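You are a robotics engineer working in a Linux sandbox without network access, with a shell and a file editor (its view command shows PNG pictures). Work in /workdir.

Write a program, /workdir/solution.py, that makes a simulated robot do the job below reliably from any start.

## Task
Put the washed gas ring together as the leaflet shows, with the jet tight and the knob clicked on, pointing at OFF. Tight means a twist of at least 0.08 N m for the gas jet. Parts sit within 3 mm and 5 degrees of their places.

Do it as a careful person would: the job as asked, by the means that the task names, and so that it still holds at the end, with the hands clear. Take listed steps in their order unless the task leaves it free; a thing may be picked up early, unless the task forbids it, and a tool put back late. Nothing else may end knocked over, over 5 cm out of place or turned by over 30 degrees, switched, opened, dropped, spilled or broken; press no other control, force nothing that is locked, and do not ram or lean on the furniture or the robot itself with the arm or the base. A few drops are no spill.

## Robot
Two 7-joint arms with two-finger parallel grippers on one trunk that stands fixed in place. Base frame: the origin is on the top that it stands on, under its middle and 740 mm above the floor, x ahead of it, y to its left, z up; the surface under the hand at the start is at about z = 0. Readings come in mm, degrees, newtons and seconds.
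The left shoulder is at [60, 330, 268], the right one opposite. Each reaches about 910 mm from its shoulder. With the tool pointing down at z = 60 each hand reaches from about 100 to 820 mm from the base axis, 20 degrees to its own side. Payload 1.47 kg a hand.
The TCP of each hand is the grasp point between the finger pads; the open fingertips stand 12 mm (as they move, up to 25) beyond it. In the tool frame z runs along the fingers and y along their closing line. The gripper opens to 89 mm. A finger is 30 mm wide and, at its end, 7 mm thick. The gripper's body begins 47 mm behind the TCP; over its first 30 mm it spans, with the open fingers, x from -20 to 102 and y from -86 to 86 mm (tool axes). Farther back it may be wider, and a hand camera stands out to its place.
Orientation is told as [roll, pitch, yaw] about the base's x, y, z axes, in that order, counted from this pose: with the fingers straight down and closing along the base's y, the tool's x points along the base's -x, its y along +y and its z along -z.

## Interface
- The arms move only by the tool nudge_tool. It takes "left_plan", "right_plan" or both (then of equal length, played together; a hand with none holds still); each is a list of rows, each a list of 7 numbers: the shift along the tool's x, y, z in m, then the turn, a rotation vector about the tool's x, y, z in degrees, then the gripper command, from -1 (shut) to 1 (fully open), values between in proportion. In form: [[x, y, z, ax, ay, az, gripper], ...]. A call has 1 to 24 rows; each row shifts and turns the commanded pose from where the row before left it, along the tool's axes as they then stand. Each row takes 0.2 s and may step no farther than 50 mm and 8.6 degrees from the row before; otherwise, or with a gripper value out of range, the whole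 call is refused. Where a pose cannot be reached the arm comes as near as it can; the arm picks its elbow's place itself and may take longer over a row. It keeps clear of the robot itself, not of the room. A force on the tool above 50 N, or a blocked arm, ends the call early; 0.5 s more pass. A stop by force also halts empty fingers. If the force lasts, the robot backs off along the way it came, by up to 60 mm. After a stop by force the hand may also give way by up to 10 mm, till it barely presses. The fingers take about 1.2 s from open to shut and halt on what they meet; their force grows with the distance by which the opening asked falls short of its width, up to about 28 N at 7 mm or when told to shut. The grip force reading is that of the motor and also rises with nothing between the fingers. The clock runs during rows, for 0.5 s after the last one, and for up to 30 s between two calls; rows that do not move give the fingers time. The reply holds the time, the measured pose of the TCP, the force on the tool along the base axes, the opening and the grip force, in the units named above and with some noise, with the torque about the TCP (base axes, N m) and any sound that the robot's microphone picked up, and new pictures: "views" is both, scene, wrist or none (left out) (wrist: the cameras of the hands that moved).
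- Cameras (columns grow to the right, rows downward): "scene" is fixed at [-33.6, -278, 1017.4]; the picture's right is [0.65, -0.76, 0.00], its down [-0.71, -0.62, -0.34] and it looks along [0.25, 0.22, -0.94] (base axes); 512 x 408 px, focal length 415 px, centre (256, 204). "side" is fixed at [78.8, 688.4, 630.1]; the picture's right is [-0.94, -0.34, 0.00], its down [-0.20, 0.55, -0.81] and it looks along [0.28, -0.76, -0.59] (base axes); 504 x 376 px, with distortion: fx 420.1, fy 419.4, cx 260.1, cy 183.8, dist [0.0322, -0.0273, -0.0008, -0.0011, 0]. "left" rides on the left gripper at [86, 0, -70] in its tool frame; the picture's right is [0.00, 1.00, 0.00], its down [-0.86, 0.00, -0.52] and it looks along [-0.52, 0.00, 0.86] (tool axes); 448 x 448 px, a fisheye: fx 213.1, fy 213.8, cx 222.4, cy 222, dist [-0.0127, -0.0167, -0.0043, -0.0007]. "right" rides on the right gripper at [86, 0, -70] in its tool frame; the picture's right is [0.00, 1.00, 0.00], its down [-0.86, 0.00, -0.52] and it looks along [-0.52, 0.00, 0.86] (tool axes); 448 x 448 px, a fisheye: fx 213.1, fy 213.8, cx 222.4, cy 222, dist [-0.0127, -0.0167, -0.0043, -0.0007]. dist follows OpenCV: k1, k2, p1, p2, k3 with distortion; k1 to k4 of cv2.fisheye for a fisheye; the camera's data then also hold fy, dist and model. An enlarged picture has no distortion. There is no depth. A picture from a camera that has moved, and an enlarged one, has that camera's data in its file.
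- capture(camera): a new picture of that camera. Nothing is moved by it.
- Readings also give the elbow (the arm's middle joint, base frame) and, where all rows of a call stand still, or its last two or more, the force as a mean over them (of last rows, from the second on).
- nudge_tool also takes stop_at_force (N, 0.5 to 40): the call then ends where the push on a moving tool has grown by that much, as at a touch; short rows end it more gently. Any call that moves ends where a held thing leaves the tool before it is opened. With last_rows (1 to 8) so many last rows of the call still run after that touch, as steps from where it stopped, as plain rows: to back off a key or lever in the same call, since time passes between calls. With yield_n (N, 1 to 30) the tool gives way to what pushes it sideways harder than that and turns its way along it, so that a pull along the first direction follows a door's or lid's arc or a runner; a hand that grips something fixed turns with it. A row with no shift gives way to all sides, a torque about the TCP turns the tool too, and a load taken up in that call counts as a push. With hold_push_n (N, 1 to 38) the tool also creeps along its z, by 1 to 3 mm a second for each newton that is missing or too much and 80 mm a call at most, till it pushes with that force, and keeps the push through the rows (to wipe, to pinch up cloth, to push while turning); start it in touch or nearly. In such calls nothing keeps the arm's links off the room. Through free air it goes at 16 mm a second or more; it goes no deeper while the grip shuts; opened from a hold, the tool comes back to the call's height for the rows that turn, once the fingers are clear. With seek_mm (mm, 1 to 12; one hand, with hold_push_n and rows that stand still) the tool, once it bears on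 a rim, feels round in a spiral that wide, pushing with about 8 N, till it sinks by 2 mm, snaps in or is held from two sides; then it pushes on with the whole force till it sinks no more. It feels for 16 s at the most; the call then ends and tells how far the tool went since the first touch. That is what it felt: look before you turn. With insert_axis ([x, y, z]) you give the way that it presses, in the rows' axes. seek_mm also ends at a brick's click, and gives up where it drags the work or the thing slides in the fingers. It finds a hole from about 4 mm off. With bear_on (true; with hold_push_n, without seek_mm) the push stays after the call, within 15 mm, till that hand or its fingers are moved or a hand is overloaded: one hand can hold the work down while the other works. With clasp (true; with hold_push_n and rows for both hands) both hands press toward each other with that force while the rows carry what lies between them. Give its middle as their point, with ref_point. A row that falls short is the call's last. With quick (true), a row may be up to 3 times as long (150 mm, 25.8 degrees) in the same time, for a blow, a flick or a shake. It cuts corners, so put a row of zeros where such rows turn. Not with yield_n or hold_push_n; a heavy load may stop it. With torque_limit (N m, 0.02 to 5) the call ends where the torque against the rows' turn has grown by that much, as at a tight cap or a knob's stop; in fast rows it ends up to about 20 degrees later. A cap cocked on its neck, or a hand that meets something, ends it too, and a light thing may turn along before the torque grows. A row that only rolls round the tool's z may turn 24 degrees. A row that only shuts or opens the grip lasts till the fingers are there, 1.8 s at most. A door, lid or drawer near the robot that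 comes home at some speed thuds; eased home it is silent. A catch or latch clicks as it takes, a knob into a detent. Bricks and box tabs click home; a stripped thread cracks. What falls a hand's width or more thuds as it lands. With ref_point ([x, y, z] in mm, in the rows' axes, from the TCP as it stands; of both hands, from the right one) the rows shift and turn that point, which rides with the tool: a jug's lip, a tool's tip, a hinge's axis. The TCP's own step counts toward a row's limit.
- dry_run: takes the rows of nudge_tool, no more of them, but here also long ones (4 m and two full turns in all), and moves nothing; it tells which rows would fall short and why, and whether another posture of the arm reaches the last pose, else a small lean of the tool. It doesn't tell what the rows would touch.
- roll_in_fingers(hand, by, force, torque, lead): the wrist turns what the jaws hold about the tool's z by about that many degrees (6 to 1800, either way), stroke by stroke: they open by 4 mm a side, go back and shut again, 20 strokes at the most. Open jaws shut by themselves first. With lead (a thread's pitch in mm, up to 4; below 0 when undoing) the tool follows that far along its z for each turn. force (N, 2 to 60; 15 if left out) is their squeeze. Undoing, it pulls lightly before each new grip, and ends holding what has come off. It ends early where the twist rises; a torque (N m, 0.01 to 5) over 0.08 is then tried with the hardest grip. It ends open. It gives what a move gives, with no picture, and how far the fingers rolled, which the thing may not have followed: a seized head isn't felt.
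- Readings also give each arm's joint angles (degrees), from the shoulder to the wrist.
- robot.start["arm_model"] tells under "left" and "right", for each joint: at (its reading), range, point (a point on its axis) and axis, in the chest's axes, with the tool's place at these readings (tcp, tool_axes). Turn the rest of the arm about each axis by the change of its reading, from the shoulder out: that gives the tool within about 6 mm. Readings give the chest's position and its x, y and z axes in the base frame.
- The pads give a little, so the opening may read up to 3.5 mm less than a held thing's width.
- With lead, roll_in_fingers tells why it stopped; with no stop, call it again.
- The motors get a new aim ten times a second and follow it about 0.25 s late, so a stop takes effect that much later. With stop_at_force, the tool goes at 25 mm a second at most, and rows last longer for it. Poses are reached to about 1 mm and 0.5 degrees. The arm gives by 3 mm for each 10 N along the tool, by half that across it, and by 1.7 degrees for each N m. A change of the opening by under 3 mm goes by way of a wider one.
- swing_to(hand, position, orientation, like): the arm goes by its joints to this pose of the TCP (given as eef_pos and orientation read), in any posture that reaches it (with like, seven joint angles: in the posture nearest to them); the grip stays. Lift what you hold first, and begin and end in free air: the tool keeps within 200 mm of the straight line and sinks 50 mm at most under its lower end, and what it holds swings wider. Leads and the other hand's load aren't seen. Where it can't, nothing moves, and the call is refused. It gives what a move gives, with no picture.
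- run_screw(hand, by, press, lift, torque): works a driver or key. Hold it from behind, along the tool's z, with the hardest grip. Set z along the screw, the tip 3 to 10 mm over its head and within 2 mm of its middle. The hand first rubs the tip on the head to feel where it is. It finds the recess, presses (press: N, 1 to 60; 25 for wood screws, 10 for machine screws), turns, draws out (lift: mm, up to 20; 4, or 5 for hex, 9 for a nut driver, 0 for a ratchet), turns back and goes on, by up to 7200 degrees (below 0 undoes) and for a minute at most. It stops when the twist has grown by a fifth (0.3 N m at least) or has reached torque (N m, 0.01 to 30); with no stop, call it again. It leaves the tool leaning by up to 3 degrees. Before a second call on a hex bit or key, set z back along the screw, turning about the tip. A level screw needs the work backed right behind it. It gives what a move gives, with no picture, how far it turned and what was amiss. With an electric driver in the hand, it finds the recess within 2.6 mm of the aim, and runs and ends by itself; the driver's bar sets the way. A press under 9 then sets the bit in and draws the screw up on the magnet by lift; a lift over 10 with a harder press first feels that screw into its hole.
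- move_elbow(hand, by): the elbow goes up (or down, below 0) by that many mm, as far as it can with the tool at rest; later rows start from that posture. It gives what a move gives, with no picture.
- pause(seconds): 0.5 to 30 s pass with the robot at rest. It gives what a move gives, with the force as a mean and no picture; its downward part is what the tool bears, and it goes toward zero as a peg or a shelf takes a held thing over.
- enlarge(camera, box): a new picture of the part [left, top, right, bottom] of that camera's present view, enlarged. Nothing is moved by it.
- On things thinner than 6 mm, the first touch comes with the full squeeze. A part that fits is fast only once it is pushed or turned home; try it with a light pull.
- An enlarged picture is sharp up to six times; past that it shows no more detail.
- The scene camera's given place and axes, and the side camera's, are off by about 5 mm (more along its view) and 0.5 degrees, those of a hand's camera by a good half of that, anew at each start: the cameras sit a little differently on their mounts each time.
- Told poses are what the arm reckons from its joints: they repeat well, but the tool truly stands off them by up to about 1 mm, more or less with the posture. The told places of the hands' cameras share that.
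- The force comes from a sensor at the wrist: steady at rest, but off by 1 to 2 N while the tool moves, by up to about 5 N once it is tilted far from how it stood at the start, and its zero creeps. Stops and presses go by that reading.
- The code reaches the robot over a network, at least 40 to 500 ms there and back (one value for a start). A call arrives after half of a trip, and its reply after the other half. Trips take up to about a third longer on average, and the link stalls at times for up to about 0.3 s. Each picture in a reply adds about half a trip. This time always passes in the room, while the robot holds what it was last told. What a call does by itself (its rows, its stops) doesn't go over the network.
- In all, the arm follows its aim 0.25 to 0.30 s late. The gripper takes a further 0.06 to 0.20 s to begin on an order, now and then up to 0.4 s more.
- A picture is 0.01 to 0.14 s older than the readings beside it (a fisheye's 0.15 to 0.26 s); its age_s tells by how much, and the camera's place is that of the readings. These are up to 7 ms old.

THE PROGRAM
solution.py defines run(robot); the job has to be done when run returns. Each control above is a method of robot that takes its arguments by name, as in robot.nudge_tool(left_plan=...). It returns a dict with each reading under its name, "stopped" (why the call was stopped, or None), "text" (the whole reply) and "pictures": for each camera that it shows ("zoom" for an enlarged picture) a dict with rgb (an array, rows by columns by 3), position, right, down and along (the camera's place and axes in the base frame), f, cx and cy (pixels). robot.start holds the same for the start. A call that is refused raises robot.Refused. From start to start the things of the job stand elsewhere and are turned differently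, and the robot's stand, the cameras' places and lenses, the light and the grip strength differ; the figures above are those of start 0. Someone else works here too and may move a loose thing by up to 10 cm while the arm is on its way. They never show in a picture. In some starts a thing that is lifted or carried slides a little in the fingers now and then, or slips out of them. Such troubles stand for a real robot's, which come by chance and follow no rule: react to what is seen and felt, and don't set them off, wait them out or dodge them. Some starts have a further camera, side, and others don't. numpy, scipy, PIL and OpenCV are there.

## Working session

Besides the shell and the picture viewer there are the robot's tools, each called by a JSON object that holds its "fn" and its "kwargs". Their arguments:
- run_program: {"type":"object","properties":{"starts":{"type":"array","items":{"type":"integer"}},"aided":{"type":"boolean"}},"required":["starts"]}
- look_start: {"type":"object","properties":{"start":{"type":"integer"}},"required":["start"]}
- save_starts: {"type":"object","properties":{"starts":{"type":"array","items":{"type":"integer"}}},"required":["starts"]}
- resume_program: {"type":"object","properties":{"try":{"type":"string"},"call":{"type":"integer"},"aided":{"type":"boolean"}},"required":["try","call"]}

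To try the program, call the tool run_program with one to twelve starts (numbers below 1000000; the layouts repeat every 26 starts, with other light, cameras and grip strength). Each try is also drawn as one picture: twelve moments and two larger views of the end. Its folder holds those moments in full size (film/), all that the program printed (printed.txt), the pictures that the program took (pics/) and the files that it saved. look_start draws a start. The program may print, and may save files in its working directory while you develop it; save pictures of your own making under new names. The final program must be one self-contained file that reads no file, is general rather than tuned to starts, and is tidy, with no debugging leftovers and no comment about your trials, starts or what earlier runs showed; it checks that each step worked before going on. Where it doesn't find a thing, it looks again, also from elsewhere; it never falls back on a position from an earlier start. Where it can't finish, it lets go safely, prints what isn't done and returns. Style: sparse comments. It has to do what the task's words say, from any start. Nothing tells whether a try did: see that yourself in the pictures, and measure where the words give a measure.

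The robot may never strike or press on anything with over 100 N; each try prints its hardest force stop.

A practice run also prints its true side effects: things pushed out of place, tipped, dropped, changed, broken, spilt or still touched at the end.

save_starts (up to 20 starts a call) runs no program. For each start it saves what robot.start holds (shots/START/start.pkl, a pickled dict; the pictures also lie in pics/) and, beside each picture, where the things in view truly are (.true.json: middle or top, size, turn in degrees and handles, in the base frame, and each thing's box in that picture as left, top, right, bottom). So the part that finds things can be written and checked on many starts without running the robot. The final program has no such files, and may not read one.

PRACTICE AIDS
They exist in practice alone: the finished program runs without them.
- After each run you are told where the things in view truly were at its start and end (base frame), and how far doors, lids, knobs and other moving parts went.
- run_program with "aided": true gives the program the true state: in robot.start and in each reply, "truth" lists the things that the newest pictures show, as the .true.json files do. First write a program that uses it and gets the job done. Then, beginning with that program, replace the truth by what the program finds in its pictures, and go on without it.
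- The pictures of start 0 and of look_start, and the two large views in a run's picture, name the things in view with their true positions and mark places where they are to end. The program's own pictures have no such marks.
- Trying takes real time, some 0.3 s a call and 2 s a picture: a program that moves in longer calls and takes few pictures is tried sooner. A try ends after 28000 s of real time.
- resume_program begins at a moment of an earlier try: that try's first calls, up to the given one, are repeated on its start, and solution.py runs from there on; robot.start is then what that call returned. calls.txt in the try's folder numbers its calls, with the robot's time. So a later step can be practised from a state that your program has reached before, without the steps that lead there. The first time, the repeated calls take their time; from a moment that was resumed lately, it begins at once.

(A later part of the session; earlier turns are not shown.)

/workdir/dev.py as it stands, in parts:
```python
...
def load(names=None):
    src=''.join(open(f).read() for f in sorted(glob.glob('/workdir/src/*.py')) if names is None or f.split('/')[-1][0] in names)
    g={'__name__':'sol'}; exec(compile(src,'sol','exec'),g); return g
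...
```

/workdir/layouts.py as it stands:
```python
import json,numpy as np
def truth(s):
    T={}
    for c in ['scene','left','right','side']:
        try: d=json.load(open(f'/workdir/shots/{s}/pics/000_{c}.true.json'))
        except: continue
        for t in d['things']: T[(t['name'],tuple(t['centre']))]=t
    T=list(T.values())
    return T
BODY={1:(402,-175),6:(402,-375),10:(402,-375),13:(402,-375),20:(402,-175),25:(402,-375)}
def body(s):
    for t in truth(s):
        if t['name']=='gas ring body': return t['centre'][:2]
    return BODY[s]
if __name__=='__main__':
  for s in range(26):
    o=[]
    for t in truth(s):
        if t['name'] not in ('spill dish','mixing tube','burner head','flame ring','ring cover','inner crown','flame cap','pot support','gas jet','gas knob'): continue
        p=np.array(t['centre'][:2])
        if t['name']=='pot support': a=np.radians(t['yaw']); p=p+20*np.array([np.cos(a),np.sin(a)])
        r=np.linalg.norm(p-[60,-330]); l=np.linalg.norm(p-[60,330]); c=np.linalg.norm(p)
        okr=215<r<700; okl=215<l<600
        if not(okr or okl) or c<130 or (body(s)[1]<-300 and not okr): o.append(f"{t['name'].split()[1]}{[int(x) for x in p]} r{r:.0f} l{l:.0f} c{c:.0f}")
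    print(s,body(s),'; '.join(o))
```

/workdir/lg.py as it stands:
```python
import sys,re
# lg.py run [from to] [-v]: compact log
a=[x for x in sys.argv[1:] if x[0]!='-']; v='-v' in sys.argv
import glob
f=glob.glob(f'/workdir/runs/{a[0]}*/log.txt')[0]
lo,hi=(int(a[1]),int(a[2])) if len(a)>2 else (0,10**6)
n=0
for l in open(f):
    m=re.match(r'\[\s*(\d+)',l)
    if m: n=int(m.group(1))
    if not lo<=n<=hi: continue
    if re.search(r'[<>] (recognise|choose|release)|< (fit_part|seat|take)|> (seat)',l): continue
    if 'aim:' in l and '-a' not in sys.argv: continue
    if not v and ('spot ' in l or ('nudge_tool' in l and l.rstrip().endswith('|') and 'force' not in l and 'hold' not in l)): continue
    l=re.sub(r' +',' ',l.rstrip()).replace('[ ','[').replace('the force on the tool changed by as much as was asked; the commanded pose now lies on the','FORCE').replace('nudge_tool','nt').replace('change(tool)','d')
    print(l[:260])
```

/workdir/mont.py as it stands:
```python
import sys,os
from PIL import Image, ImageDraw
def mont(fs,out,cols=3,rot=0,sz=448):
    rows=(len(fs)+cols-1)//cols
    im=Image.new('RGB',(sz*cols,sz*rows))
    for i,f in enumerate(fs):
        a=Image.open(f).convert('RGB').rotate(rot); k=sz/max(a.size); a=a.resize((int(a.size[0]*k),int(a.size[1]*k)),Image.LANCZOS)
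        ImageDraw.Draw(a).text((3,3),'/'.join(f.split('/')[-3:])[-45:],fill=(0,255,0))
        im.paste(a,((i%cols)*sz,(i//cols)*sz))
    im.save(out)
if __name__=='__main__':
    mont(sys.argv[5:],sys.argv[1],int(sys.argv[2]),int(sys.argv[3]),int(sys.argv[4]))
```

```bash
cd /workdir; python3 lg.py 019 | cut -c1-230 | grep -v dry_run | head -150
```

```text
[161 329.4] > fit_part inner crown
[161 329.4] > take inner crown[51.96 -167.06 0. 0. 0. 0. ] . .
[161 329.4] > bring_out inner crown[51.96 -167.06 0. 0. 0. 0. ]
[161 329.4] > search ['inner crown'] [51.96 -167.06]
[161 329.4] > hand_views [51.96 -167.06]
[163 338.9] > calibrate
[174 361.9] < calibrate = None
[179 374.2] < hand_views = .
[179 374.2] < search = None
[181 384.2] > take inner crown[61.72 -177.75 0. 0. 0. -0. ] . .
[187 394.7] FIT sight inner crown score 0.75 n 194 d [-0.62 -0.07 0.27 -0.02 -0.02 0.01] in body [-349.93 -2.3 0.08 -0.03 -0.01 0.07]
[189 396.0] nt r 9 {'stop_at_force': 8} [63.9 -174. 29.6] [0. -30. -119.9] F [0. 0.5 -0.4] T [-0.11 0.01 0.02] w 62.0 |
[192 401.8] FIT inspect_load inner crown score 0.83 n 184 d [-0.24 0.08 -0.44 -0.02 -0. 0.01] in body [-350.04 -2.53 35.9 -0.02 -0.02 0.17]
[192 401.8] > set_down inner crown[61.72 -177.56 35.9 -0.02 -0.02 0.1 ]
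[195 406.1] FIT inspect_load inner crown score 0.80 n 184 d [0.02 0.02 -0.07 -0.02 -0.02 0.01] in body [-133.91 199.89 39.57 -0.23 0.23 -16.58]
[196 406.1] nt r 9 {'stop_at_force': 6} [280.2 27. 34.9] [-0.2 -30.3 -136.6] F [-0.4 0.8 -1.4] T [-0.14 -0.04 0.07] w 50.0 |
[197 408.7] nt r 10 {'stop_at_force': 6} [280.5 26.7 28.6] [-0.1 -30.3 -136.6] F [0.1 0.2 -0.4] T [-0.1 0.03 0. ] w 50.0 | stopped in row 10 (right hand): FORCE row's line, as far along as the tool got
[199 413.8] < set_down inner crown[277.63 24.15 0. 0. 0. -16.6 ] = None
[199 413.8] < bring_out inner crown[277.63 24.15 0. 0. 0. -16.6 ] = None
[199 413.8] > take inner crown[277.63 24.15 0. 0. 0. -16.6 ] . .
[204 419.1] FIT sight inner crown score 0.75 n 229 d [-0.12 -0.23 0.01 -0.01 -0. -0. ] in body [-134.29 199.75 -0. -0. -0.01 0.08]
[206 420.3] nt r 5 {'stop_at_force': 8} [277.6 24.9 32.9] [-0.3 0.1 -90. ] F [0.7 0.3 0.1] T [-0.03 0.1 0. ] w 62.4 |
[209 425.1] FIT inspect_load inner crown score 0.74 n 214 d [-0.28 -0.64 0.39 -0.07 -0.24 0. ] in body [-134.83 198.93 26.61 -0.14 -0.07 0.08]
[212 429.3] FIT inspect_load inner crown score 0.76 n 214 d [0.05 0.03 -0.11 0.04 -0. 0. ] in body [-0.43 -0.06 129.62 -0.16 -0.01 59.88]
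[214 431.0] FIT sight gas ring body score 0.62 n 467 d [-0.65 0.45 -0.06 0.02 0.02 -0.23] in body [0.79 0.07 0.06 -0.01 0.03 0.23]
[215 431.0] FIT inspect_load inner crown score 0.77 n 214 d [-0.01 0.01 -0.04 -0.06 -0.1 0. ] in body [-0.47 0.23 113.36 -0.17 -0.21 59.65]
[217 432.5] nt r 22 {'stop_at_force': 8} [412.6 -174.9 127.9] [-0.3 0.1 -29.7] F [0. 0. 0.2] T [-0.01 0.1 0.01] w 50.0 | stopped in row 22 (right hand): FORCE row's line, as far along as the tool got
[220 440.1] FIT seat inner crown score 0.72 n 228 d [0.16 -0.06 2.62 0.2 0.14 -0. ] in body [0.15 0.25 92.74 -0.15 0.05 60.15]
[220 440.1] > fit_part flame cap
[220 440.1] > take flame cap[141.97 -238.22 0. 0. 0. -0. ] . .
[220 440.1] > bring_out flame cap[141.97 -238.22 0. 0. 0. -0. ]
[220 440.1] > search ['flame cap'] [141.97 -238.22]
[220 440.1] > hand_views [141.97 -238.22]
[223 444.6] < hand_views = .
[223 444.6] < search = None
[223 444.6] > take flame cap[152.73 -249.53 0. 0. 0. 0. ] . .
[228 449.9] FIT sight flame cap score 0.67 n 89 d [-0.16 0.01 0.09 0.01 -0.03 -0.01] in body [-260.56 -73.57 0. -0.02 0.02 -0.16]
[230 451.1] nt r 6 {'stop_at_force': 8} [153.6 -247. 32.3] [-0.2 -30. -119.8] F [-0.4 0.6 -0.4] T [-0.11 -0.04 0.05] w 66.0 |
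[233 456.2] FIT inspect_load flame cap score 0.71 n 89 d [-0.36 -0.8 0.57 -0.07 -0.5 0.04] in body [-261.56 -74.48 27.99 -0.47 0.18 -0.16]
[233 456.2] > set_down flame cap[151.2 -250.6 27.99 -0.47 0.18 0. ]
[236 460.4] FIT inspect_load flame cap score 0.68 n 89 d [-0.07 0.05 -0.08 0.02 -0.25 -0.01] in body [-134.44 199.44 39.85 -0.2 0.15 -1.51]
[237 460.4] nt r 9 {'stop_at_force': 6} [279.7 27.9 38. ] [-0.3 -29.5 -121.2] F [-0.6 0.7 -1.4] T [-0.12 -0.08 0.07] w 53.6 |
[238 463.0] nt r 10 {'stop_at_force': 6} [279.5 27.7 31.6] [-0.3 -29.5 -121.2] F [-0.3 1. 0.4] T [-0.14 -0.05 0.05] w 53.6 | stopped in row 10 (right hand): FORCE row's line, as far along as the tool got
[240 468.2] < set_down flame cap[277.45 24.57 0. 0. 0. -1.35] = None
[240 468.2] < bring_out flame cap[277.45 24.57 0. 0. 0. -1.35] = None
[240 468.2] > take flame cap[277.45 24.57 0. 0. 0. -1.35] . .
[245 471.4] FIT sight flame cap score 0.38 n 87 d [-0.13 0.88 0.01 -0. 0.02 -0. ] in body [-133.45 200.5 -0.01 0.02 -0.01 -0.16]
[247 472.7] nt r 6 {'stop_at_force': 8} [278.5 24.5 26.9] [-0.2 0. -120.3] F [0.5 0. -0.1] T [0.01 0.08 -0.01] w 65.6 |
[250 477.9] FIT inspect_load flame cap score 0.77 n 87 d [-0.92 -0.17 0.92 0.08 0.06 -0. ] in body [-134.45 199.99 26.98 0.09 0.04 -0.16]
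[253 481.7] FIT inspect_load flame cap score 0.72 n 87 d [0.01 0.01 -0.03 -0.43 0.22 0. ] in body [-0.19 -0.46 138.71 -0.2 -0.45 -29.96]
[255 483.3] FIT sight gas ring body score 0.67 n 350 d [-0.31 -0.38 -0.01 0. 0. 0.09] in body [-0.46 0.18 0.01 0. -0. -0.09]
[256 483.3] FIT inspect_load flame cap score 0.73 n 87 d [-0.01 -0. 0.03 0.2 -0.1 -0. ] in body [0.38 -0.05 122.88 0.15 0.2 -29.77]
[258 484.9] nt r 22 {'stop_at_force': 8} [413.6 -175.1 130.2] [-0.3 -0.1 -149.7] F [-0.5 -0.7 4.4] T [-0.12 0.13 -0.01] w 54.0 |
[261 493.0] FIT seat flame cap score 0.68 n 86 d [0.21 0.16 -0.75 -1.08 0.64 0. ] in body [0.92 -0. 102.02 -0.16 -1.17 -29.77]
[261 493.0] > fit_part pot support
[261 493.0] > search ['draining holder'] [352.34 -469.81]
[261 493.0] > hand_views [352.34 -469.81]
[264 496.7] < hand_views = .
[264 496.7] < search = None
[264 496.7] > take pot support[431.68 -508.67 12. 0. 0. 87.3 ] . .
[267 502.9] FIT sight pot support score 0.79 n 138 d [0.35 -0.29 0.01 -0.02 0.01 0.02] in body [19.47 -333.83 11.99 0.01 0.02 87.21]
[269 504.3] FIT sight pot support score 0.78 n 138 d [0.3 0.23 0.02 -0. 0.02 -0.02] in body [19.22 -334.12 11.98 -0.01 0.02 87.23]
[271 505.6] nt r 10 {'stop_at_force': 8} [431.6 -501.1 89.1] [0. 0.1 87.3] F [0.3 0. 0.1] T [0.01 0.05 0. ] w 26.0 |
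[274 511.5] FIT inspect_load pot support score 0.72 n 152 d [-0.93 0.43 0.53 0.13 0.14 0.01] in body [19.24 -333.57 50.67 -0.21 0.02 87.22]
[277 517.3] FIT inspect_load pot support score 0.66 n 143 d [-0.55 0.03 0.73 -0.15 0.13 0.05] in body [64.95 64.81 96.2 0.08 -0.28 -135.13]
[279 519.0] FIT sight gas ring body score 0.58 n 386 d [-0.2 -0.16 0. -0.01 -0. -0. ] in body [-0.25 -0.03 -0. -0.01 -0.01 0. ]
[280 519.0] FIT inspect_load pot support score 0.64 n 146 d [0.15 -0.04 -0.28 0.19 0.12 0.19] in body [65.68 64.58 81.68 0.13 -0. -135.33]
[282 520.5] nt r 24 {'stop_at_force': 8} [472. -115. 149.9] [0.2 -0.4 -135. ] F [-0.2 -0.9 -0.6] T [-0.07 0.13 0. ] w 10.0 | stopped in row 12 (right hand): FORCE row's line, as far along as the tool got
[283 523.5] nt r 8 {'hold_push_n': 12, 'insert_axis': [0.005128765802133404, -0.0028327767880346275, 0.9999828354211884], 'seek_mm': 3} [471.7 -115.3 134.3] [-0.2 0.3 -134.4] F [0.2 -0.4 0.6] T [0. 0.1 0. ] w 10.0 | the right tool
[286 529.1] FIT seat pot support score 0.74 n 140 d [-1.03 0.18 -2.06 -0.31 0.69 0.19] in body [64.12 64.42 58.4 1.48 0.69 -134.91]
[286 529.1] > fit_part pot support
[286 529.1] > take pot support[385.74 -506.5 12. 0. 0. 87.3 ] . .
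[289 534.6] FIT sight pot support score 0.83 n 138 d [0.36 -0.1 0. -0.01 0. 0.05] in body [-26.43 -331.58 11.99 0.01 0.01 87.18]
[291 536.1] FIT sight pot support score 0.78 n 138 d [0.33 -0.1 0.02 -0.01 0.01 0.04] in body [-26.34 -331.91 11.98 -0. 0.02 87.14]
[293 537.4] nt r 10 {'stop_at_force': 8} [385.8 -498.5 88.1] [0.1 0. 87.2] F [0. -0.1 0.3] T [0.02 0. 0. ] w 25.6 |
[296 543.2] FIT inspect_load pot support score 0.69 n 152 d [-1.55 0.5 0.97 -0.26 0.24 0.02] in body [-25.8 -331.29 50.44 -0.21 0.31 87.11]
[299 547.1] FIT inspect_load pot support score 0.75 n 143 d [-0.42 -0.05 0.44 0.06 0. 0.1 ] in body [64.98 -65.21 97.07 -0.12 0.19 134.81]
[301 548.8] FIT sight gas ring body score 0.65 n 344 d [0.13 0.19 0.02 -0.02 0.03 -0.05] in body [-0.04 -0.22 -0.02 -0.03 -0.01 0.05]
[302 548.8] FIT inspect_load pot support score 0.79 n 143 d [0.14 0.03 -0.13 -0.05 0.22 -0.02] in body [65.24 -65.06 81.8 -0.35 0.36 134.79]
[304 550.4] nt r 24 {'stop_at_force': 8} [472.2 -235.1 149.7] [-0.2 -0.6 135. ] F [-0.1 0.6 0.4] T [0.01 0.15 0. ] w 10.0 | stopped in row 12 (right hand): FORCE row's line, as far along as the tool got
[305 553.5] nt r 8 {'hold_push_n': 12, 'insert_axis': [0.008199499655346712, 0.002574066843193759, 0.9999630705107417], 'seek_mm': 3} [472.5 -235.4 133.9] [0. -0.9 135.3] F [-0.2 0. 0.3] T [-0.03 0.08 0. ] w 10.0 | the right tool 
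[308 559.3] FIT seat pot support score 0.66 n 138 d [-0.64 0.2 0.17 0.1 0.1 0.07] in body [63.91 -63.56 56.06 0.43 -0.1 135.02]
[308 559.3] > fit_part pot support
[308 559.3] > take pot support[339.79 -504.33 12. 0. 0. 87.3 ] . .
[311 562.9] FIT sight pot support score 0.76 n 138 d [-0. -0.28 0. -0.01 0. 0.03] in body [-72.41 -328.71 11.99 0. 0.01 87.15]
[313 564.3] FIT sight pot support score 0.74 n 138 d [0.94 0.38 0.02 -0.01 0.01 0.02] in body [-72.84 -329.63 11.98 0. 0.02 87.13]
[315 565.6] nt r 10 {'stop_at_force': 8} [340.4 -497.3 88.7] [0.4 -0.3 87.4] F [0.2 0.2 0.5] T [-0.01 0.05 0.01] w 25.6 |
[318 571.3] FIT inspect_load pot support score 0.61 n 141 d [-2.36 -0.25 -0.71 -0.09 -0.31 -0.13] in body [-73.07 -327.79 51.62 0.31 -0.18 87.25]
[322 580.3] FIT inspect_load pot support score 0.60 n 149 d [0.04 0.09 -0.18 -0.13 0.04 -0.13] in body [-65.79 64.82 97.68 0.19 0.39 -44.92]
[324 582.0] FIT sight gas ring body score 0.66 n 383 d [-0.27 0.4 -0.02 0.02 -0. -0.05] in body [0.47 0.09 0.02 -0.02 0.01 0.05]
[325 582.0] FIT inspect_load pot support score 0.63 n 141 d [1.54 0.15 -0.31 -0.11 0.83 0.06] in body [-66.88 66.4 82.39 0.62 1.13 -45.13]
[327 583.6] nt r 24 {'stop_at_force': 8} [352. -115.1 134.7] [-0.3 -0.5 -44.9] F [0.4 -0.4 1. ] T [0.02 0.1 0.01] w 10.0 | stopped in row 24 (right hand): FORCE row's line, as far along as the tool got
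[330 592.2] FIT seat pot support score 0.69 n 140 d [0.2 -0.22 0.96 0.25 -0.36 -0.12] in body [-65.54 65.14 57.89 -0.19 -0.15 -45.01]
[330 592.2] > fit_part pot support
[330 592.2] > take pot support[293.84 -502.16 12. 0. 0. 87.3 ] . .
[334 600.9] FIT sight pot support score 0.80 n 138 d [0.29 -0.02 0.01 -0.02 0.01 0.1 ] in body [-119.4 -326.71 11.99 0.01 0.02 87.03]
[336 602.3] FIT sight pot support score 0.73 n 138 d [0.68 0.58 0.03 -0.01 0.03 0. ] in body [-120.01 -327.36 11.97 -0.01 0.03 87.03]
[338 603.5] nt r 10 {'stop_at_force': 8} [293.7 -495.2 88.7] [0.2 -0.2 87.2] F [0.2 -0.5 0.2] T [0.08 0.02 -0.01] w 25.6 |
[341 609.2] FIT inspect_load pot support score 0.72 n 143 d [-2.01 -0.06 1.08 -0.04 -0.02 0.06] in body [-119.36 -325.78 49.74 -0.02 0.1 86.97]
[344 613.2] FIT inspect_load pot support score 0.70 n 143 d [-0.3 0. 0.39 -0.02 -0.13 -0.06] in body [-65.55 -64.14 97.73 0.21 -0.08 45.02]
[346 614.9] FIT sight gas ring body score 0.65 n 366 d [0.24 1.02 0. -0.02 0.03 0.04] in body [-0.89 0.55 0. -0.01 0.03 -0.04]
[347 614.9] FIT inspect_load pot support score 0.68 n 144 d [-0.05 0.1 -0.06 -0.11 -0.27 -0.08] in body [-64.14 -65.04 81.6 0.41 -0.29 45.24]
[349 616.5] nt r 24 {'stop_at_force': 8} [350.8 -234.8 134.9] [-0.1 -0.2 45.3] F [2.9 1.5 0.4] T [0.11 -0.16 0.01] w 10.0 |
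[350 621.9] nt r 7 {'stop_at_force': 8} [350.9 -234.8 134.6] [-0.1 -0.1 45.3] F [3. 1.1 0.2] T [0.09 -0.09 0.01] w 10.0 | stopped in row 5 (right hand): FORCE row's line, as far along as the tool got
[353 626.3] FIT seat pot support score 0.66 n 138 d [-1.6 0.05 -0.76 0.14 -0.07 0.26] in body [-64.52 -64.25 57.1 0.02 0.03 44.98]
[353 626.3] > fit_part gas knob
[353 626.3] > take gas knob[163.54 49.56 0. 0. 0. -72.04] . .
[359 637.0] FIT sight gas knob score 0.68 n 198 d [-0.04 0.3 -0.02 0.01 -0.02 0.09] in body [-236.16 216.26 0.02 -0.02 -0.01 -74.33]
[361 638.3] nt r 8 {'stop_at_force': 8} [174.3 41.2 38.6] [0. 0.3 -74.1] F [0.6 0. 0.2] T [0. 0.09 -0.01] w 27.6 |
[364 643.6] FIT inspect_load gas knob score 0.78 n 161 d [-0.46 -0.42 0.3 0.12 -1.04 -0.02] in body [-236.54 215.6 32.1 -0.78 -0.81 -74.3 ]
[367 648.1] FIT inspect_load gas knob score 0.79 n 163 d [-0.11 -0. 0.15 -0.08 0.04 0.11] in body [-111.9 -0.57 93.34 0.05 -0.1 -0.22]
[369 649.8] FIT sight gas ring body score 0.65 n 215 d [-1.24 -0.35 -0.03 0.02 0.02 0.03] in body [1.24 -0.35 0.01 -0.02 0.02 -0.03]
[370 649.8] FIT inspect_load gas knob score 0.77 n 163 d [0.01 -0.01 0.02 0.03 0.07 0.06] in body [-112.65 0.32 77.72 0.02 -0.03 -0.25]
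[372 651.4] nt r 24 {'stop_at_force': 8} [299.8 -175.2 99.1] [0.1 0.8 0.6] F [0.1 1.3 -1.7] T [-0.11 -0.23 0.04] w 12.0 | heard: snap stopped in row 19 (right hand): FORCE row's line, as far along as the tool got
[372 655.7] > press gas knob[300.54 -175.27 59.93 0.03 -0.43 0.36]
[373 655.7] nt r 8 {'hold_push_n': 25, 'insert_axis': [-0.021275566449886908, -0.00136544935777121, 0.9997727170813735]} [300. -175.1 98.9] [0. 1.3 0.6] F [-11.3 -6.3 25.1] T [-0.23 0.24 0. ] w 12.0 |
[373 658.0] < press gas knob[300.4 -175.24 59.72 -0.08 0.07 0.36] = None
[375 660.9] ! TROUBLE in release the right arm did not arrive (out of reach)
[375 660.9] ! TROUBLE in seat the right arm did not arrive (out of reach)
[377 662.9] > search ['gas knob'] [163.54 49.56]
[377 662.9] > hand_views [163.54 49.56]
[380 668.5] < hand_views = .
[389 677.6] < search = None
[389 677.6] > take gas knob[298.83 -177.98 0. 0. 0. -1.52] . .
[389 677.6] > bring_out gas knob[298.83 -177.98 0. 0. 0. -1.52]
[389 677.6] > search ['gas knob'] [298.83 -177.98]
[389 677.6] > hand_views [298.83 -177.98]
[393 686.0] < hand_views = .
[402 692.9] < search = None
[402 692.9] > take gas knob[298.85 -177.95 0. 0. 0. -1.57] . .
[402 692.9] > search ['gas knob'] [298.85 -177.95]
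[402 692.9] > hand_views [298.85 -177.95]
[405 702.3] < hand_views = .
[414 709.1] < search = None
[414 709.1] > take gas knob[298.81 -177.97 0. 0. 0. -1.55] . .
[414 709.1] Traceback (most recent call last):
 File "solution.py", line 1172, in run
 _run0(_Robot(robot))
 ~~~~~^^^^^^^^^^^^^^^
 File "solution.py", line 1222, in _run0
 job.fit_part(step)
 ~~~~~~~~~~~~^^^^^^
 File "solution.py", line 1212, in _fit_part
 return _fit_part0(self, step)
 File "solution.py", line 1124, in new
 r = old(self, *a, **k)
 File "solution.py", line 1014, in fit_part
 self.bring_out(thing)
 ~~~~~~~~~~~~~~^^^^^^^
 File "solution.py", line 1124, in new
```

View /workdir/runs/019_start42/film.png

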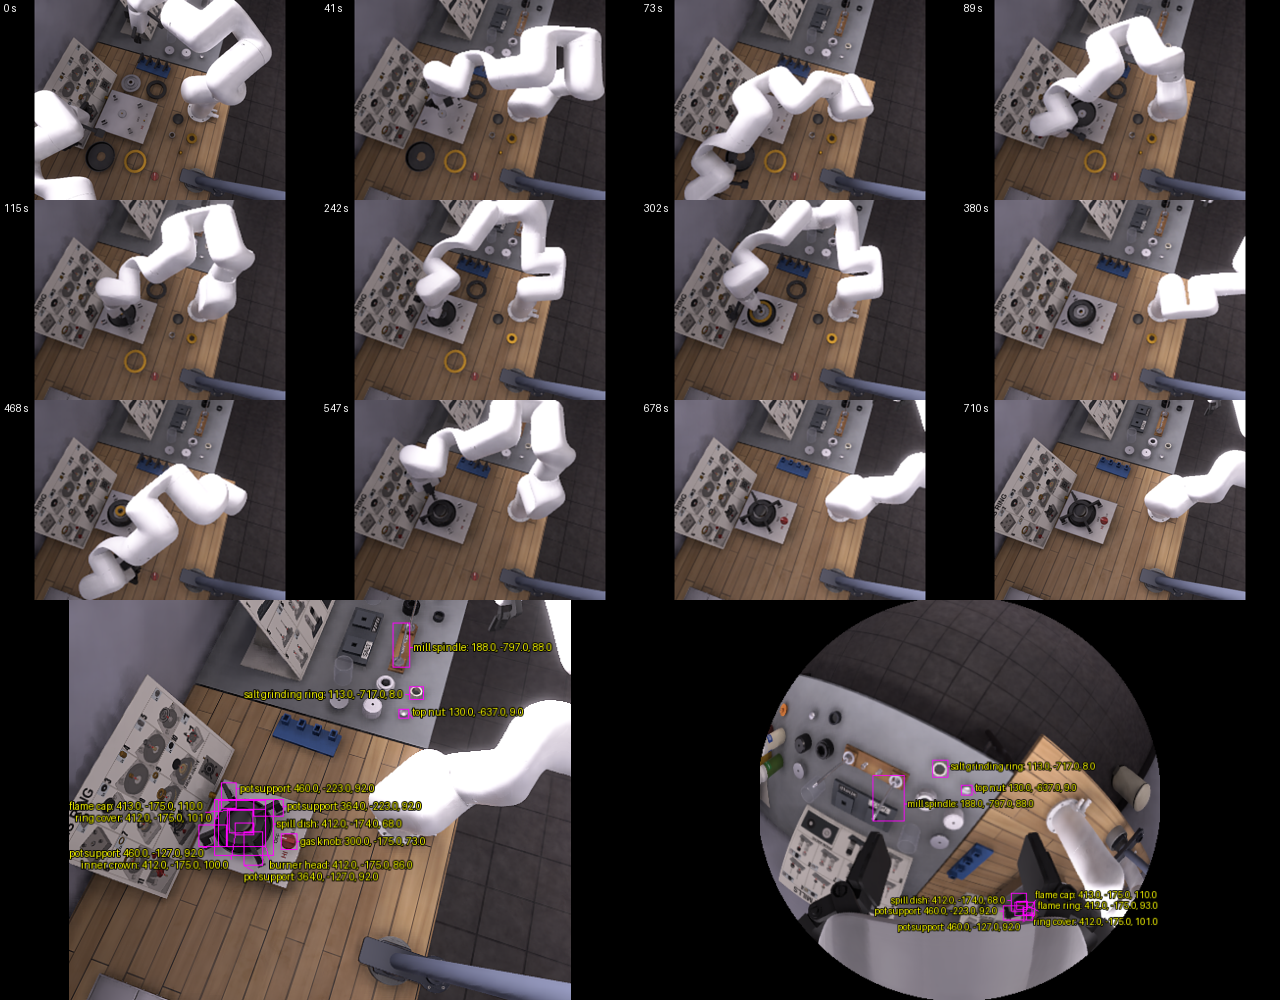

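```bash
cd /workdir; grep -E "^\[(37[0-7]|28[1-6]|21[6-9]) " runs/019_start42/log.txt | sed 's/  */ /g' | cut -c1-420
```

```text
[216 431.0] nudge_tool r 2 [ 412.2 -175.1 145. ] [ -0.3 0.1 -29.7] F [ 0.4 0. -0.9] T [0. 0.07 0. ] w 50.0 | 
[216 432.5] aim: step [-0.05 -0.01 -0. ] miss [-0.16 -0.03 -0.04] [-0.04 -0.24 0.15]
[217 432.5] nudge_tool r 22 {'stop_at_force': 8} [ 412.6 -174.9 127.9] [ -0.3 0.1 -29.7] F [0. 0. 0.2] T [-0.01 0.1 0.01] w 50.0 | stopped in row 22 (right hand): the force on the tool changed by as much as was asked; the commanded pose now lies on the row's line, as far along as the tool got
[217 437.6] aim: step [0.04 0.04 4.86] miss [0.15 0.12 0. ] [-0.04 -0.24 0.14]
[217 437.6] > release inner crown[ 412.88 -175.26 94.86 -0.17 -0.21 60.31] . gas ring body[ 412.55 -175.4 0. 0. 0. 0.16]
[218 437.6] nudge_tool r 1 [ 412.6 -174.8 128.4] [ -0.3 0.1 -29.7] F [-0.2 0.6 1.8] T [0. 0.09 0. ] w 56.8 | 
[218 438.6] aim: step [0.03 0.05 0.26] miss [0.12 0.17 0.24] [-0.04 -0.24 0.13]
[219 438.6] nudge_tool r 4 [ 412.4 -175.2 167.5] [ -0.5 0.3 -29.8] F [ 0.9 -0.2 0. ] T [ 0.04 0.14 -0.01] w 57.2 | 
[219 440.1] aim: step [-0.02 -0.05 -0.24] miss [-0.07 -0.18 -0.42] [-0.11 0.04 0.03]
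[219 440.1] < release inner crown[ 412.88 -175.16 95.36 -0.17 -0.21 60.31] gas ring body[ 412.55 -175.4 0. 0. 0. 0.16] = None
[281 519.0] nudge_tool r 2 [ 472.6 -113.9 157.3] [ 0.2 -0.2 -135. ] F [ 0.3 -0.2 -1. ] T [0.03 0.05 0. ] w 10.0 | 
[281 520.5] aim: step [ 0.08 0.14 -0.2 ] miss [ 0.2 0.56 -0.53] [ 0.05 -0.09 -0.32]
[282 520.5] nudge_tool r 24 {'stop_at_force': 8} [ 472. -115. 149.9] [ 0.2 -0.4 -135. ] F [-0.2 -0.9 -0.6] T [-0.07 0.13 0. ] w 10.0 | stopped in row 12 (right hand): the force on the tool changed by as much as was asked; the commanded pose now lies on the row's line, as far along as the tool got
[282 523.5] aim: step [-0.04 -0.03 15.9 ] miss [-0.3 -0.4 0.01] [-0.1 0.05 -0.32]
[283 523.5] nudge_tool r 8 {'hold_push_n': 12, 'insert_axis': [0.005128765802133404, -0.0028327767880346275, 0.9999828354211884], 'seek_mm': 3} [ 471.7 -115.3 134.3] [ -0.2 0.3 -134.4] F [ 0.2 -0.4 0.6] T [0. 0.1 0. ] w 10.0 | the right tool went since the first touch: [-0.5, -0.5, -15.7] stopped in row 8 (right hand): it sank and bears again, or is held from two sides; the commanded pose is now the measured one
[283 526.6] aim: step [ -0.6 -0.7 -15.57] miss [-0. -0. -0.02] [ 0.66 -0.15 0.27]
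[283 526.6] > release pot support[ 476.37 -109.88 56.34 0.51 0.72 -134.65] . gas ring body[ 411.83 -175.25 0. 0. 0. 0.07]
[284 526.6] nudge_tool r 1 [ 471.8 -115.3 134.3] [ -0.2 0.3 -134.4] F [ 0.4 -0.1 0.3] T [0.03 0.06 0.01] w 16.4 | 
[284 527.6] aim: step [ 0.05 -0. -0.01] miss [ 0.05 -0. -0.01] [ 0.65 -0.15 0.27]
[285 527.6] nudge_tool r 4 [ 471.7 -115.4 174.4] [ -0.2 0.4 -134.4] F [ 0.3 -0.2 0.1] T [0.04 0.04 0.01] w 16.4 | 
[285 529.1] aim: step [-0.02 -0.04 0.03] miss [-0.03 -0.06 0.06] [ 0.71 -0.21 0.26]
[285 529.1] < release pot support[ 476.47 -109.88 56.34 0.51 0.72 -134.65] gas ring body[ 411.83 -175.25 0. 0. 0. 0.07] = None
[286 529.1] FIT seat pot support score 0.74 n 140 change(tool) [-1.03 0.18 -2.06 -0.31 0.69 0.19] in body [ 64.12 64.42 58.4 1.48 0.69 -134.91]
[286 529.1] < seat pot support[ 475.88 -110.76 58.4 1.47 0.69 -134.84] = None
[286 529.1] < fit_part = None
[286 529.1] > fit_part pot support
[286 529.1] > take pot support[ 385.74 -506.5 12. 0. 0. 87.3 ] . .
[286 529.1] > choose right . 26 pot support[ 385.74 -506.5 12. 0. 0. 87.3 ]
[370 649.8] FIT inspect_load gas knob score 0.77 n 163 change(tool) [ 0.01 -0.01 0.02 0.03 0.07 0.06] in body [-112.65 0.32 77.72 0.02 -0.03 -0.25]
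[371 649.8] nudge_tool r 2 [ 300.5 -174.7 114.9] [0.1 1.2 0.6] F [0.4 0.3 0.1] T [-0.04 0.06 0. ] w 12.0 | 
[371 651.4] aim: step [ 0.09 0.13 -0.06] miss [ 0.24 0.47 -0.21] [ 0.02 -0.03 0.24]
[372 651.4] nudge_tool r 24 {'stop_at_force': 8} [ 299.8 -175.2 99.1] [0.1 0.8 0.6] F [ 0.1 1.3 -1.7] T [-0.11 -0.23 0.04] w 12.0 | heard: snap stopped in row 19 (right hand): the force on the tool changed by as much as was asked; the commanded pose now lies on the row's line, as far along as the tool got
[372 655.7] aim: step [-0.05 0.06 7.92] miss [-0.32 0.04 0. ] [ 0.03 -0.42 0.25]
[372 655.7] > press gas knob[ 300.54 -175.27 59.93 0.03 -0.43 0.36]
[373 655.7] nudge_tool r 8 {'hold_push_n': 25, 'insert_axis': [-0.021275566449886908, -0.00136544935777121, 0.9997727170813735]} [ 300. -175.1 98.9] [0. 1.3 0.6] F [-11.3 -6.3 25.1] T [-0.23 0.24 0. ] w 12.0 | 
[373 658.0] aim: step [-0.12 0.14 -0.2 ] miss [-0. 0. -0.] [-0.08 0.08 0.24]
[373 658.0] < press gas knob[ 300.4 -175.24 59.72 -0.08 0.07 0.36] = None
[373 658.0] > release gas knob[ 300.4 -175.24 59.72 -0.08 0.07 0.36] . gas ring body[ 412.62 -175.19 0. 0. 0. 0.1 ]
[374 658.0] nudge_tool r 1 [ 300. -175.2 98.9] [0.1 1.2 0.6] F [0.4 0.2 0.5] T [-0.03 0.05 0. ] w 18.8 | 
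[374 659.4] aim: step [-0. -0.05 -0. ] miss [-0. -0.05 -0. ] [ 0.02 -0.02 0.24]
[375 659.4] nudge_tool r 4 [ 300.2 -175.2 130. ] [0.1 1.2 0.6] F [ 0.2 0.2 -0.3] T [-0.03 0.05 0.01] w 18.8 | 
[375 660.9] aim: step [ 0.2 -0.05 -8.9 ] miss [ 0. -0. -0.] [ 0. -0. 0.]
[375 660.9] ! TROUBLE in release the right arm did not arrive (out of reach)
[375 660.9] ! TROUBLE in seat the right arm did not arrive (out of reach)
[376 660.9] nudge_tool r 1 [ 300.2 -175.2 130. ] [0.1 1.2 0.6] F [ 0.1 0.2 -0.1] T [-0.03 0.03 0.01] w 28.0 | 
[376 662.1] aim: step [ 0. -0. -0.] miss [ 0. -0. -0.] [ 0. -0. 0.]
[377 662.1] nudge_tool r 1 [ 300. -175.4 170.1] [0.2 1.1 0.6] F [ 0.6 -0.2 0.7] T [0.03 0.08 0. ] w 28.0 | 
[377 662.9] aim: step [-0.09 -0.09 0.04] miss [-0.11 -0.11 0.06] [ 0.05 -0.05 -0. ]
[377 662.9] > search ['gas knob'] [163.54 49.56]
[377 662.9] > hand_views [163.54 49.56]
```

```bash
cd /workdir; R=runs/019_start42; ls $R/*.jpg | xargs -n1 basename | tr '\n' ' '; python3 mont.py m.png 4 0 400 $R/f220_seat_crown.jpg $R/f245_sight_cap.jpg $R/f261_seat_cap.jpg $R/f269_sight_support.jpg $R/f274_inspect_load_support.jpg $R/f279_sight_body.jpg $R/f280_inspect_load_support.jpg $R/f286_seat_support.jpg $R/f325_inspect_load_support.jpg $R/f359_sight_knob.jpg $R/f369_sight_body.jpg $R/f370_inspect_load_knob.jpg
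```

```text
f187_sight_crown.jpg f192_inspect_load_crown.jpg f195_inspect_load_crown.jpg f204_sight_crown.jpg f209_inspect_load_crown.jpg f212_inspect_load_crown.jpg f214_sight_body.jpg f215_inspect_load_crown.jpg f220_seat_crown.jpg f228_sight_cap.jpg f233_inspect_load_cap.jpg f236_inspect_load_cap.jpg f245_sight_cap.jpg f250_inspect_load_cap.jpg f253_inspect_load_cap.jpg f255_sight_body.jpg f256_inspect_load_cap.jpg f261_seat_cap.jpg f267_sight_support.jpg f269_sight_support.jpg f274_inspect_load_support.jpg f277_inspect_load_support.jpg f279_sight_body.jpg f280_inspect_load_support.jpg f286_seat_support.jpg f289_sight_support.jpg f291_sight_support.jpg f296_inspect_load_support.jpg f299_inspect_load_support.jpg f301_sight_body.jpg f302_inspect_load_support.jpg f308_seat_support.jpg f311_sight_support.jpg f313_sight_support.jpg f318_inspect_load_support.jpg f322_inspect_load_support.jpg f324_sight_body.jpg f325_inspect_load_support.jpg f330_seat_support.jpg f334_sight_support.jpg f336_sight_support.jpg f341_inspect_load_support.jpg f344_inspect_load_support.jpg f346_sight_body.jpg f347_inspect_load_support.jpg f353_seat_support.jpg f359_sight_knob.jpg f364_inspect_load_knob.jpg f367_inspect_load_knob.jpg f369_sight_body.jpg f370_inspect_load_knob.jpg 
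```

View /workdir/m.png

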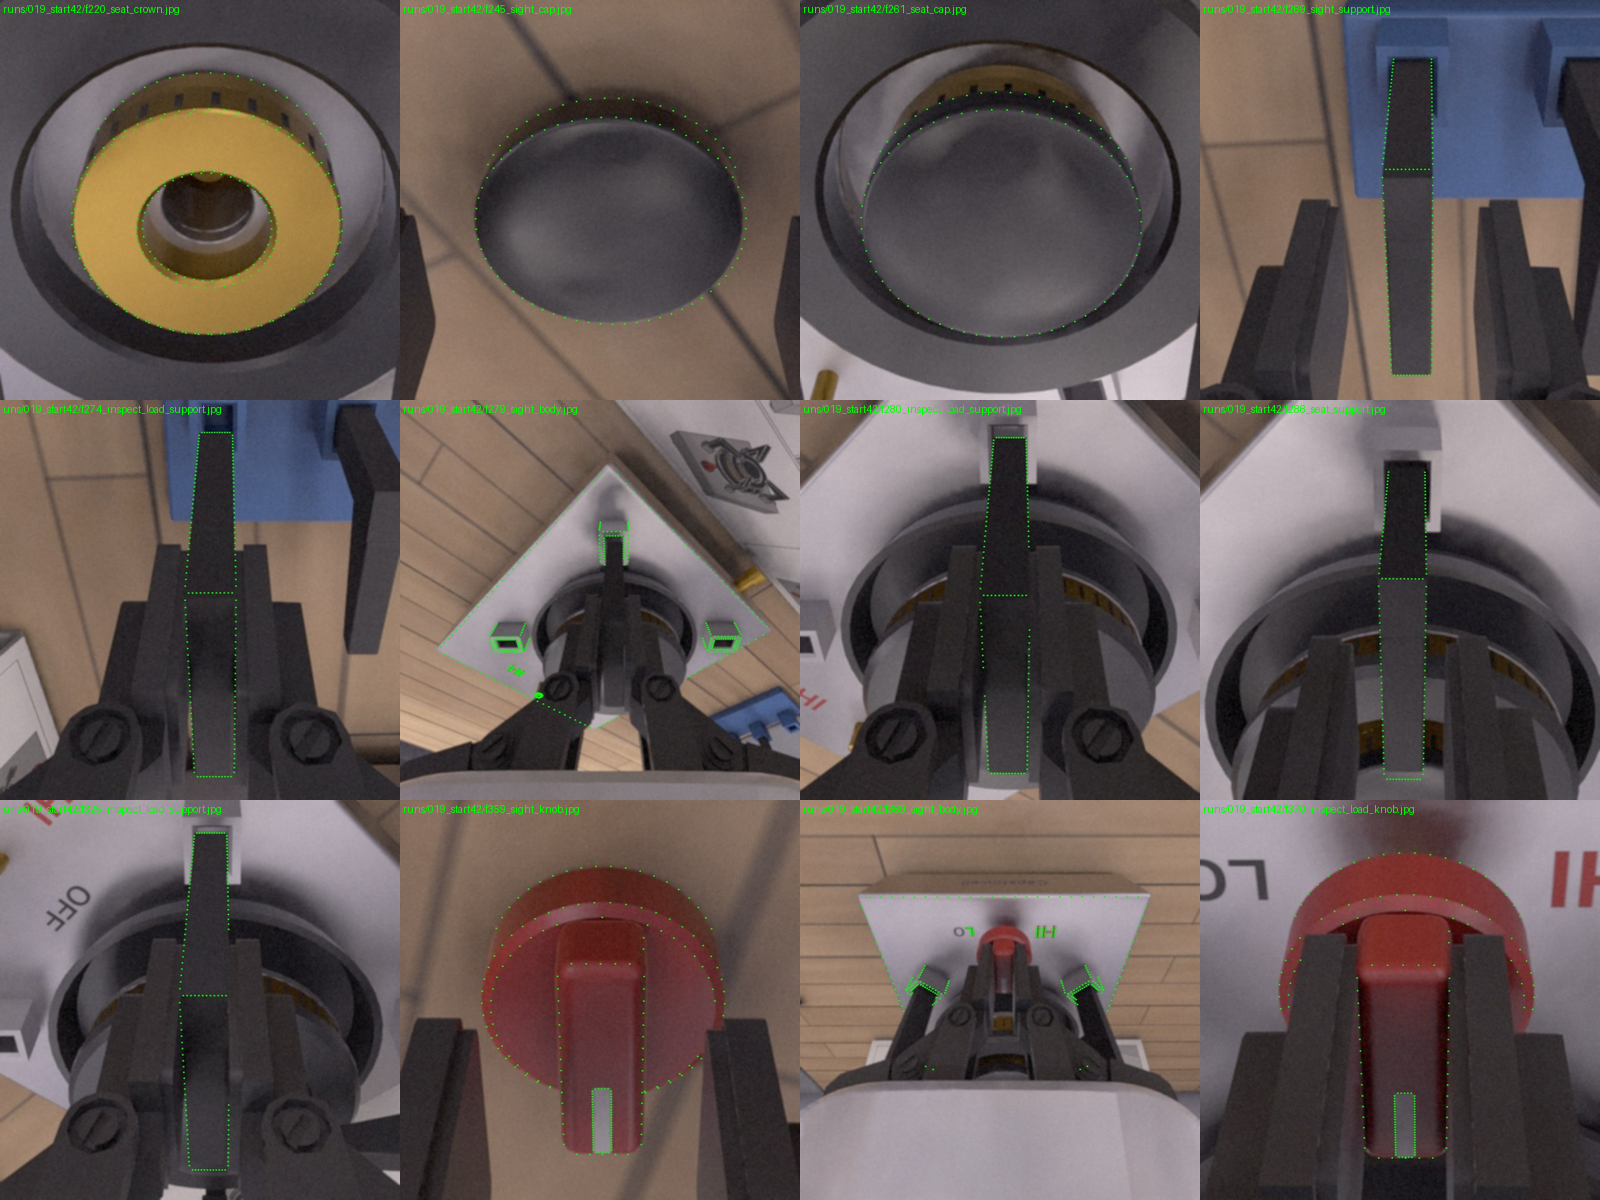

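```bash
cd /workdir
for r in 012 013 014; do echo == $r; grep -nE "head" runs/${r}*/log.txt | head -3 | cut -c1-80; python3 lg.py $r -v | awk '/fit_part burner/{p=1} p' | grep -E "nt |FIT|TROUBLE" | head -24 | cut -c1-200; done; python3 -c "
from layouts import *
for t in truth(0): print(t['name'],t.get('size'))" | sort -u
```

```text
== 012
== 013
9:[  4   14.1] > search ['draining holder', 'spill dish', 'gas jet', 'mixing tub
32:[ 11   14.1] > recognise burner head .
33:[ 11   14.1]    spot burner head [(0.67, [454.0, -348.0, -0.0, 0.0])]
[96 265.7] nt r 20 [454.6 -349. 94.6] [0. 0.2 120.1] F [0.2 -0.1 0. ] T [-0.02 0.02 -0.01] w 46.8 |
[98 271.1] nt r 3 [446.2 -358.1 54.1] [0. -0.2 120.1] F [0. 0.1 0.4] T [-0.03 0. -0.02] w 46.8 |
[99 273.2] FIT sight burner head score 0.60 n 485 d [-0.23 -0.26 0. -0. -0. -0. ] in body [34.45 -184.13 -0. -0. 0. -0.06]
[100 273.2] nt r 7 {'stop_at_force': 8} [447.3 -358.9 37.7] [0. 0.2 120.2] F [0.1 -0.3 0.3] T [0.02 0.02 -0.03] w 46.8 |
[101 275.9] nt r 1 [446.8 -358.8 38.1] [0. 0.3 120.2] F [-0.2 0.2 0.4] T [-0.03 -0.03 -0.02] w 39.6 |
[102 277.8] nt r 4 [446.7 -359.2 68.5] [0. 0.3 120.2] F [0.1 -0.1 -1.4] T [0.01 0.02 -0.02] w 39.6 |
[103 279.3] FIT inspect_load burner head score 0.60 n 452 d [0.29 -0.2 -0.11 -0.09 -0.03 -0. ] in body [34.66 -184.68 30.51 -0.02 0.09 -0.06]
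[105 279.3] nt r 12 [430.4 -232.8 158.7] [-0.1 0.2 120.5] F [0. -0.1 0. ] T [0.03 0. -0.04] w 0.0 | heard: thud stopped in row 9 (right hand): the held thing left the tool; the commanded pose is now t
[105 282.6] ! TROUBLE in seat the right arm did not arrive (stopped in row 9 (right hand): the held thing left the tool; the commanded pose is now the measured one)
[106 282.6] nt r 1 [431.2 -234.8 158.3] [-0.1 0.1 120.3] F [0. 0. 0.3] T [-0.02 0. -0.02] w 47.2 |
[107 284.3] nt r 1 [431.6 -234.5 198.2] [-0.2 0.1 120.3] F [0.1 0.1 0. ] T [-0.01 0.02 -0.02] w 47.2 |
[107 285.2] Traceback (most recent call last):
== 014
blue draining holder [68.0, 180.0, 32.0]
burner head [104.0, 104.0, 24.0]
flame cap [54.0, 54.0, 15.0]
flame ring [104.0, 104.0, 12.0]
gas jet [18.0, 18.0, 19.0]
gas knob [36.0, 36.0, 25.0]
gas ring body [208.0, 268.0, 76.0]
inner crown [50.0, 50.0, 16.0]
leaflet [420.0, 193.0, 265.0]
mixing tube [28.0, 28.0, 30.0]
pot support [62.0, 10.0, 70.0]
ring cover [108.0, 108.0, 13.0]
spill dish [138.0, 138.0, 19.0]grep: runs/012*/log.txt: No such file or directory
Traceback (most recent call last):
  File "/workdir/lg.py", line 5, in <module>
    f=glob.glob(f'/workdir/runs/{a[0]}*/log.txt')[0]
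      ~~~~~~~~~~~~~~~~~~~~~~~~~~~~~~~~~~~~~~~~~~~^^^
IndexError: list index out of range
grep: runs/014*/log.txt: No such file or directory
Traceback (most recent call last):
  File "/workdir/lg.py", line 5, in <module>
    f=glob.glob(f'/workdir/runs/{a[0]}*/log.txt')[0]
      ~~~~~~~~~~~~~~~~~~~~~~~~~~~~~~~~~~~~~~~~~~~^^^
IndexError: list index out of range
```

```bash
cd /workdir; for r in 011 012 014; do ls runs/${r}_start16 | head -5 | tr '\n' ' '; echo; tail -12 runs/${r}_start16/calls.txt | cut -c1-200; done; python3 lg.py 013 | grep -E "inspect|TROUBLE" | cut -c1-170; python3 - <<'E'
import json
d=json.load(open('/workdir/shots/0/pics/000_scene.true.json'))
for t in d['things']:
    if t['name'] in('pot support','gas knob','gas ring body','blue draining holder'): print(t)
print([k for k in d])
E
```

```text
calls.txt f027_sight_dish.jpg f027_sight_dish.pkl f032_inspect_load_dish.jpg f032_inspect_load_dish.pkl 
103 269.9 s nudge_tool
104 271.5 s nudge_tool
105 271.7 s enlarge
106 272.2 s dry_run
107 275.7 s nudge_tool
108 275.9 s enlarge
109 277.9 s nudge_tool
110 278.1 s enlarge
111 280.6 s nudge_tool
112 281.7 s nudge_tool
113 283.6 s nudge_tool
114 285.1 s nudge_tool
calls.txt film film.png pics printed.txt 
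111 280.6 s nudge_tool
112 281.7 s nudge_tool
113 283.6 s nudge_tool
114 283.8 s enlarge
115 284.8 s nudge_tool
116 285.8 s nudge_tool
117 286.7 s nudge_tool
118 287.6 s nudge_tool
119 288.6 s nudge_tool
120 288.8 s enlarge
121 290.0 s nudge_tool
122 290.2 s enlarge
calls.txt film film.png printed.txt solution.py 
118 294.5 s nudge_tool
119 295.7 s nudge_tool
120 296.8 s nudge_tool
121 297.9 s nudge_tool
122 299.1 s nudge_tool
123 300.2 s nudge_tool
124 301.3 s nudge_tool
125 302.5 s nudge_tool
126 303.6 s nudge_tool
127 305.6 s nudge_tool
128 307.5 s nudge_tool
129 309.4 s nudge_tool
[33 80.2] FIT inspect_load spill dish score 0.59 n 326 d [-1.31 0.86 -0.13 -0.32 0.41 -0.12] in body [33.77 215.06 32.66 0.42 0.42 -0.12]
[36 83.8] FIT inspect_load spill dish score 0.65 n 331 d [-0.38 -1.08 1.41 -0.07 -0.41 0.12] in body [-0.91 -2.2 85.55 -0.19 -0.59 -15.02]
[39 85.7] FIT inspect_load spill dish score 0.65 n 331 d [-0.03 0.02 0.14 -0.01 0.01 -0. ] in body [-0.05 0.07 69.67 0.02 0.1 -15.01]
[53 106.6] FIT inspect_load gas jet score 0.73 n 101 d [-0.55 1.12 0.04 -0.03 -0.61 -0. ] in body [-317.85 80.34 36.36 0.18 -0.58 -0.13]
[56 111.0] FIT inspect_load gas jet score 0.72 n 101 d [0.05 -0.05 -0.06 0.11 -0.09 0. ] in body [0.04 0.73 96.92 -0.12 -0.19 -44.73]
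[59 112.9] FIT inspect_load gas jet score 0.73 n 101 d [-0.04 0.05 0.01 -0.13 -0.1 -0. ] in body [0.17 0.69 80.51 0. -0.31 -45.09]
[79 246.4] FIT inspect_load mixing tube score 0.75 n 163 d [-0.56 0.62 0.21 0.03 -0.28 0. ] in body [-255.34 14.76 40.48 -0.17 -0.07 -0.09]
[82 251.0] FIT inspect_load mixing tube score 0.73 n 163 d [0.04 0.01 -0.04 -0.02 0.04 0. ] in body [0.36 0.76 106.02 0.34 -0.36 -74.79]
[85 252.9] FIT inspect_load mixing tube score 0.71 n 163 d [-0.39 -0.02 0.2 0.06 -0.28 0. ] in body [-0.38 -0.58 89.13 -0.47 -0.08 -74.87]
[103 279.3] FIT inspect_load burner head score 0.60 n 452 d [0.29 -0.2 -0.11 -0.09 -0.03 -0. ] in body [34.66 -184.68 30.51 -0.02 0.09 -0.06]
[105 282.6] ! TROUBLE in seat the right arm did not arrive (stopped in row 9 (right hand): the held thing left the tool; the commanded pose is now the measured one)
{'name': 'pot support', 'centre': [296.0, -389.0, 47.0], 'size': [62.0, 10.0, 70.0], 'yaw': -85.0, 'tilt': 1, 'foot_top_z': [11.0, 82.0], 'box': [373, 256, 399, 279]}
{'name': 'pot support', 'centre': [342.0, -385.0, 47.0], 'size': [62.0, 10.0, 70.0], 'yaw': -85.0, 'tilt': 1, 'foot_top_z': [11.0, 82.0], 'box': [383, 240, 409, 263]}
{'name': 'pot support', 'centre': [387.0, -381.0, 47.0], 'size': [62.0, 10.0, 70.0], 'yaw': -85.0, 'tilt': 1, 'foot_top_z': [11.0, 82.0], 'box': [392, 225, 418, 248]}
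{'name': 'pot support', 'centre': [433.0, -377.0, 47.0], 'size': [62.0, 10.0, 70.0], 'yaw': -85.0, 'tilt': 1, 'foot_top_z': [11.0, 82.0], 'box': [402, 210, 427, 233]}
{'name': 'gas knob', 'centre': [103.0, 8.0, 13.0], 'size': [36.0, 36.0, 25.0], 'yaw': 134.0, 'tilt': 0, 'foot_top_z': [0.0, 25.0], 'box': [198, 218, 213, 234]}
{'name': 'gas ring body', 'centre': [402.0, -75.0, 38.0], 'size': [208.0, 268.0, 76.0], 'yaw': -90.0, 'tilt': 0, 'foot_top_z': [0.0, 76.0], 'box': [242, 107, 363, 224]}
{'name': 'blue draining holder', 'centre': [365.0, -387.0, 16.0], 'size': [68.0, 180.0, 32.0], 'yaw': -85.0, 'tilt': 0, 'foot_top_z': [0.0, 32.0], 'box': [362, 214, 422, 287]}
['time_s', 'things']
```

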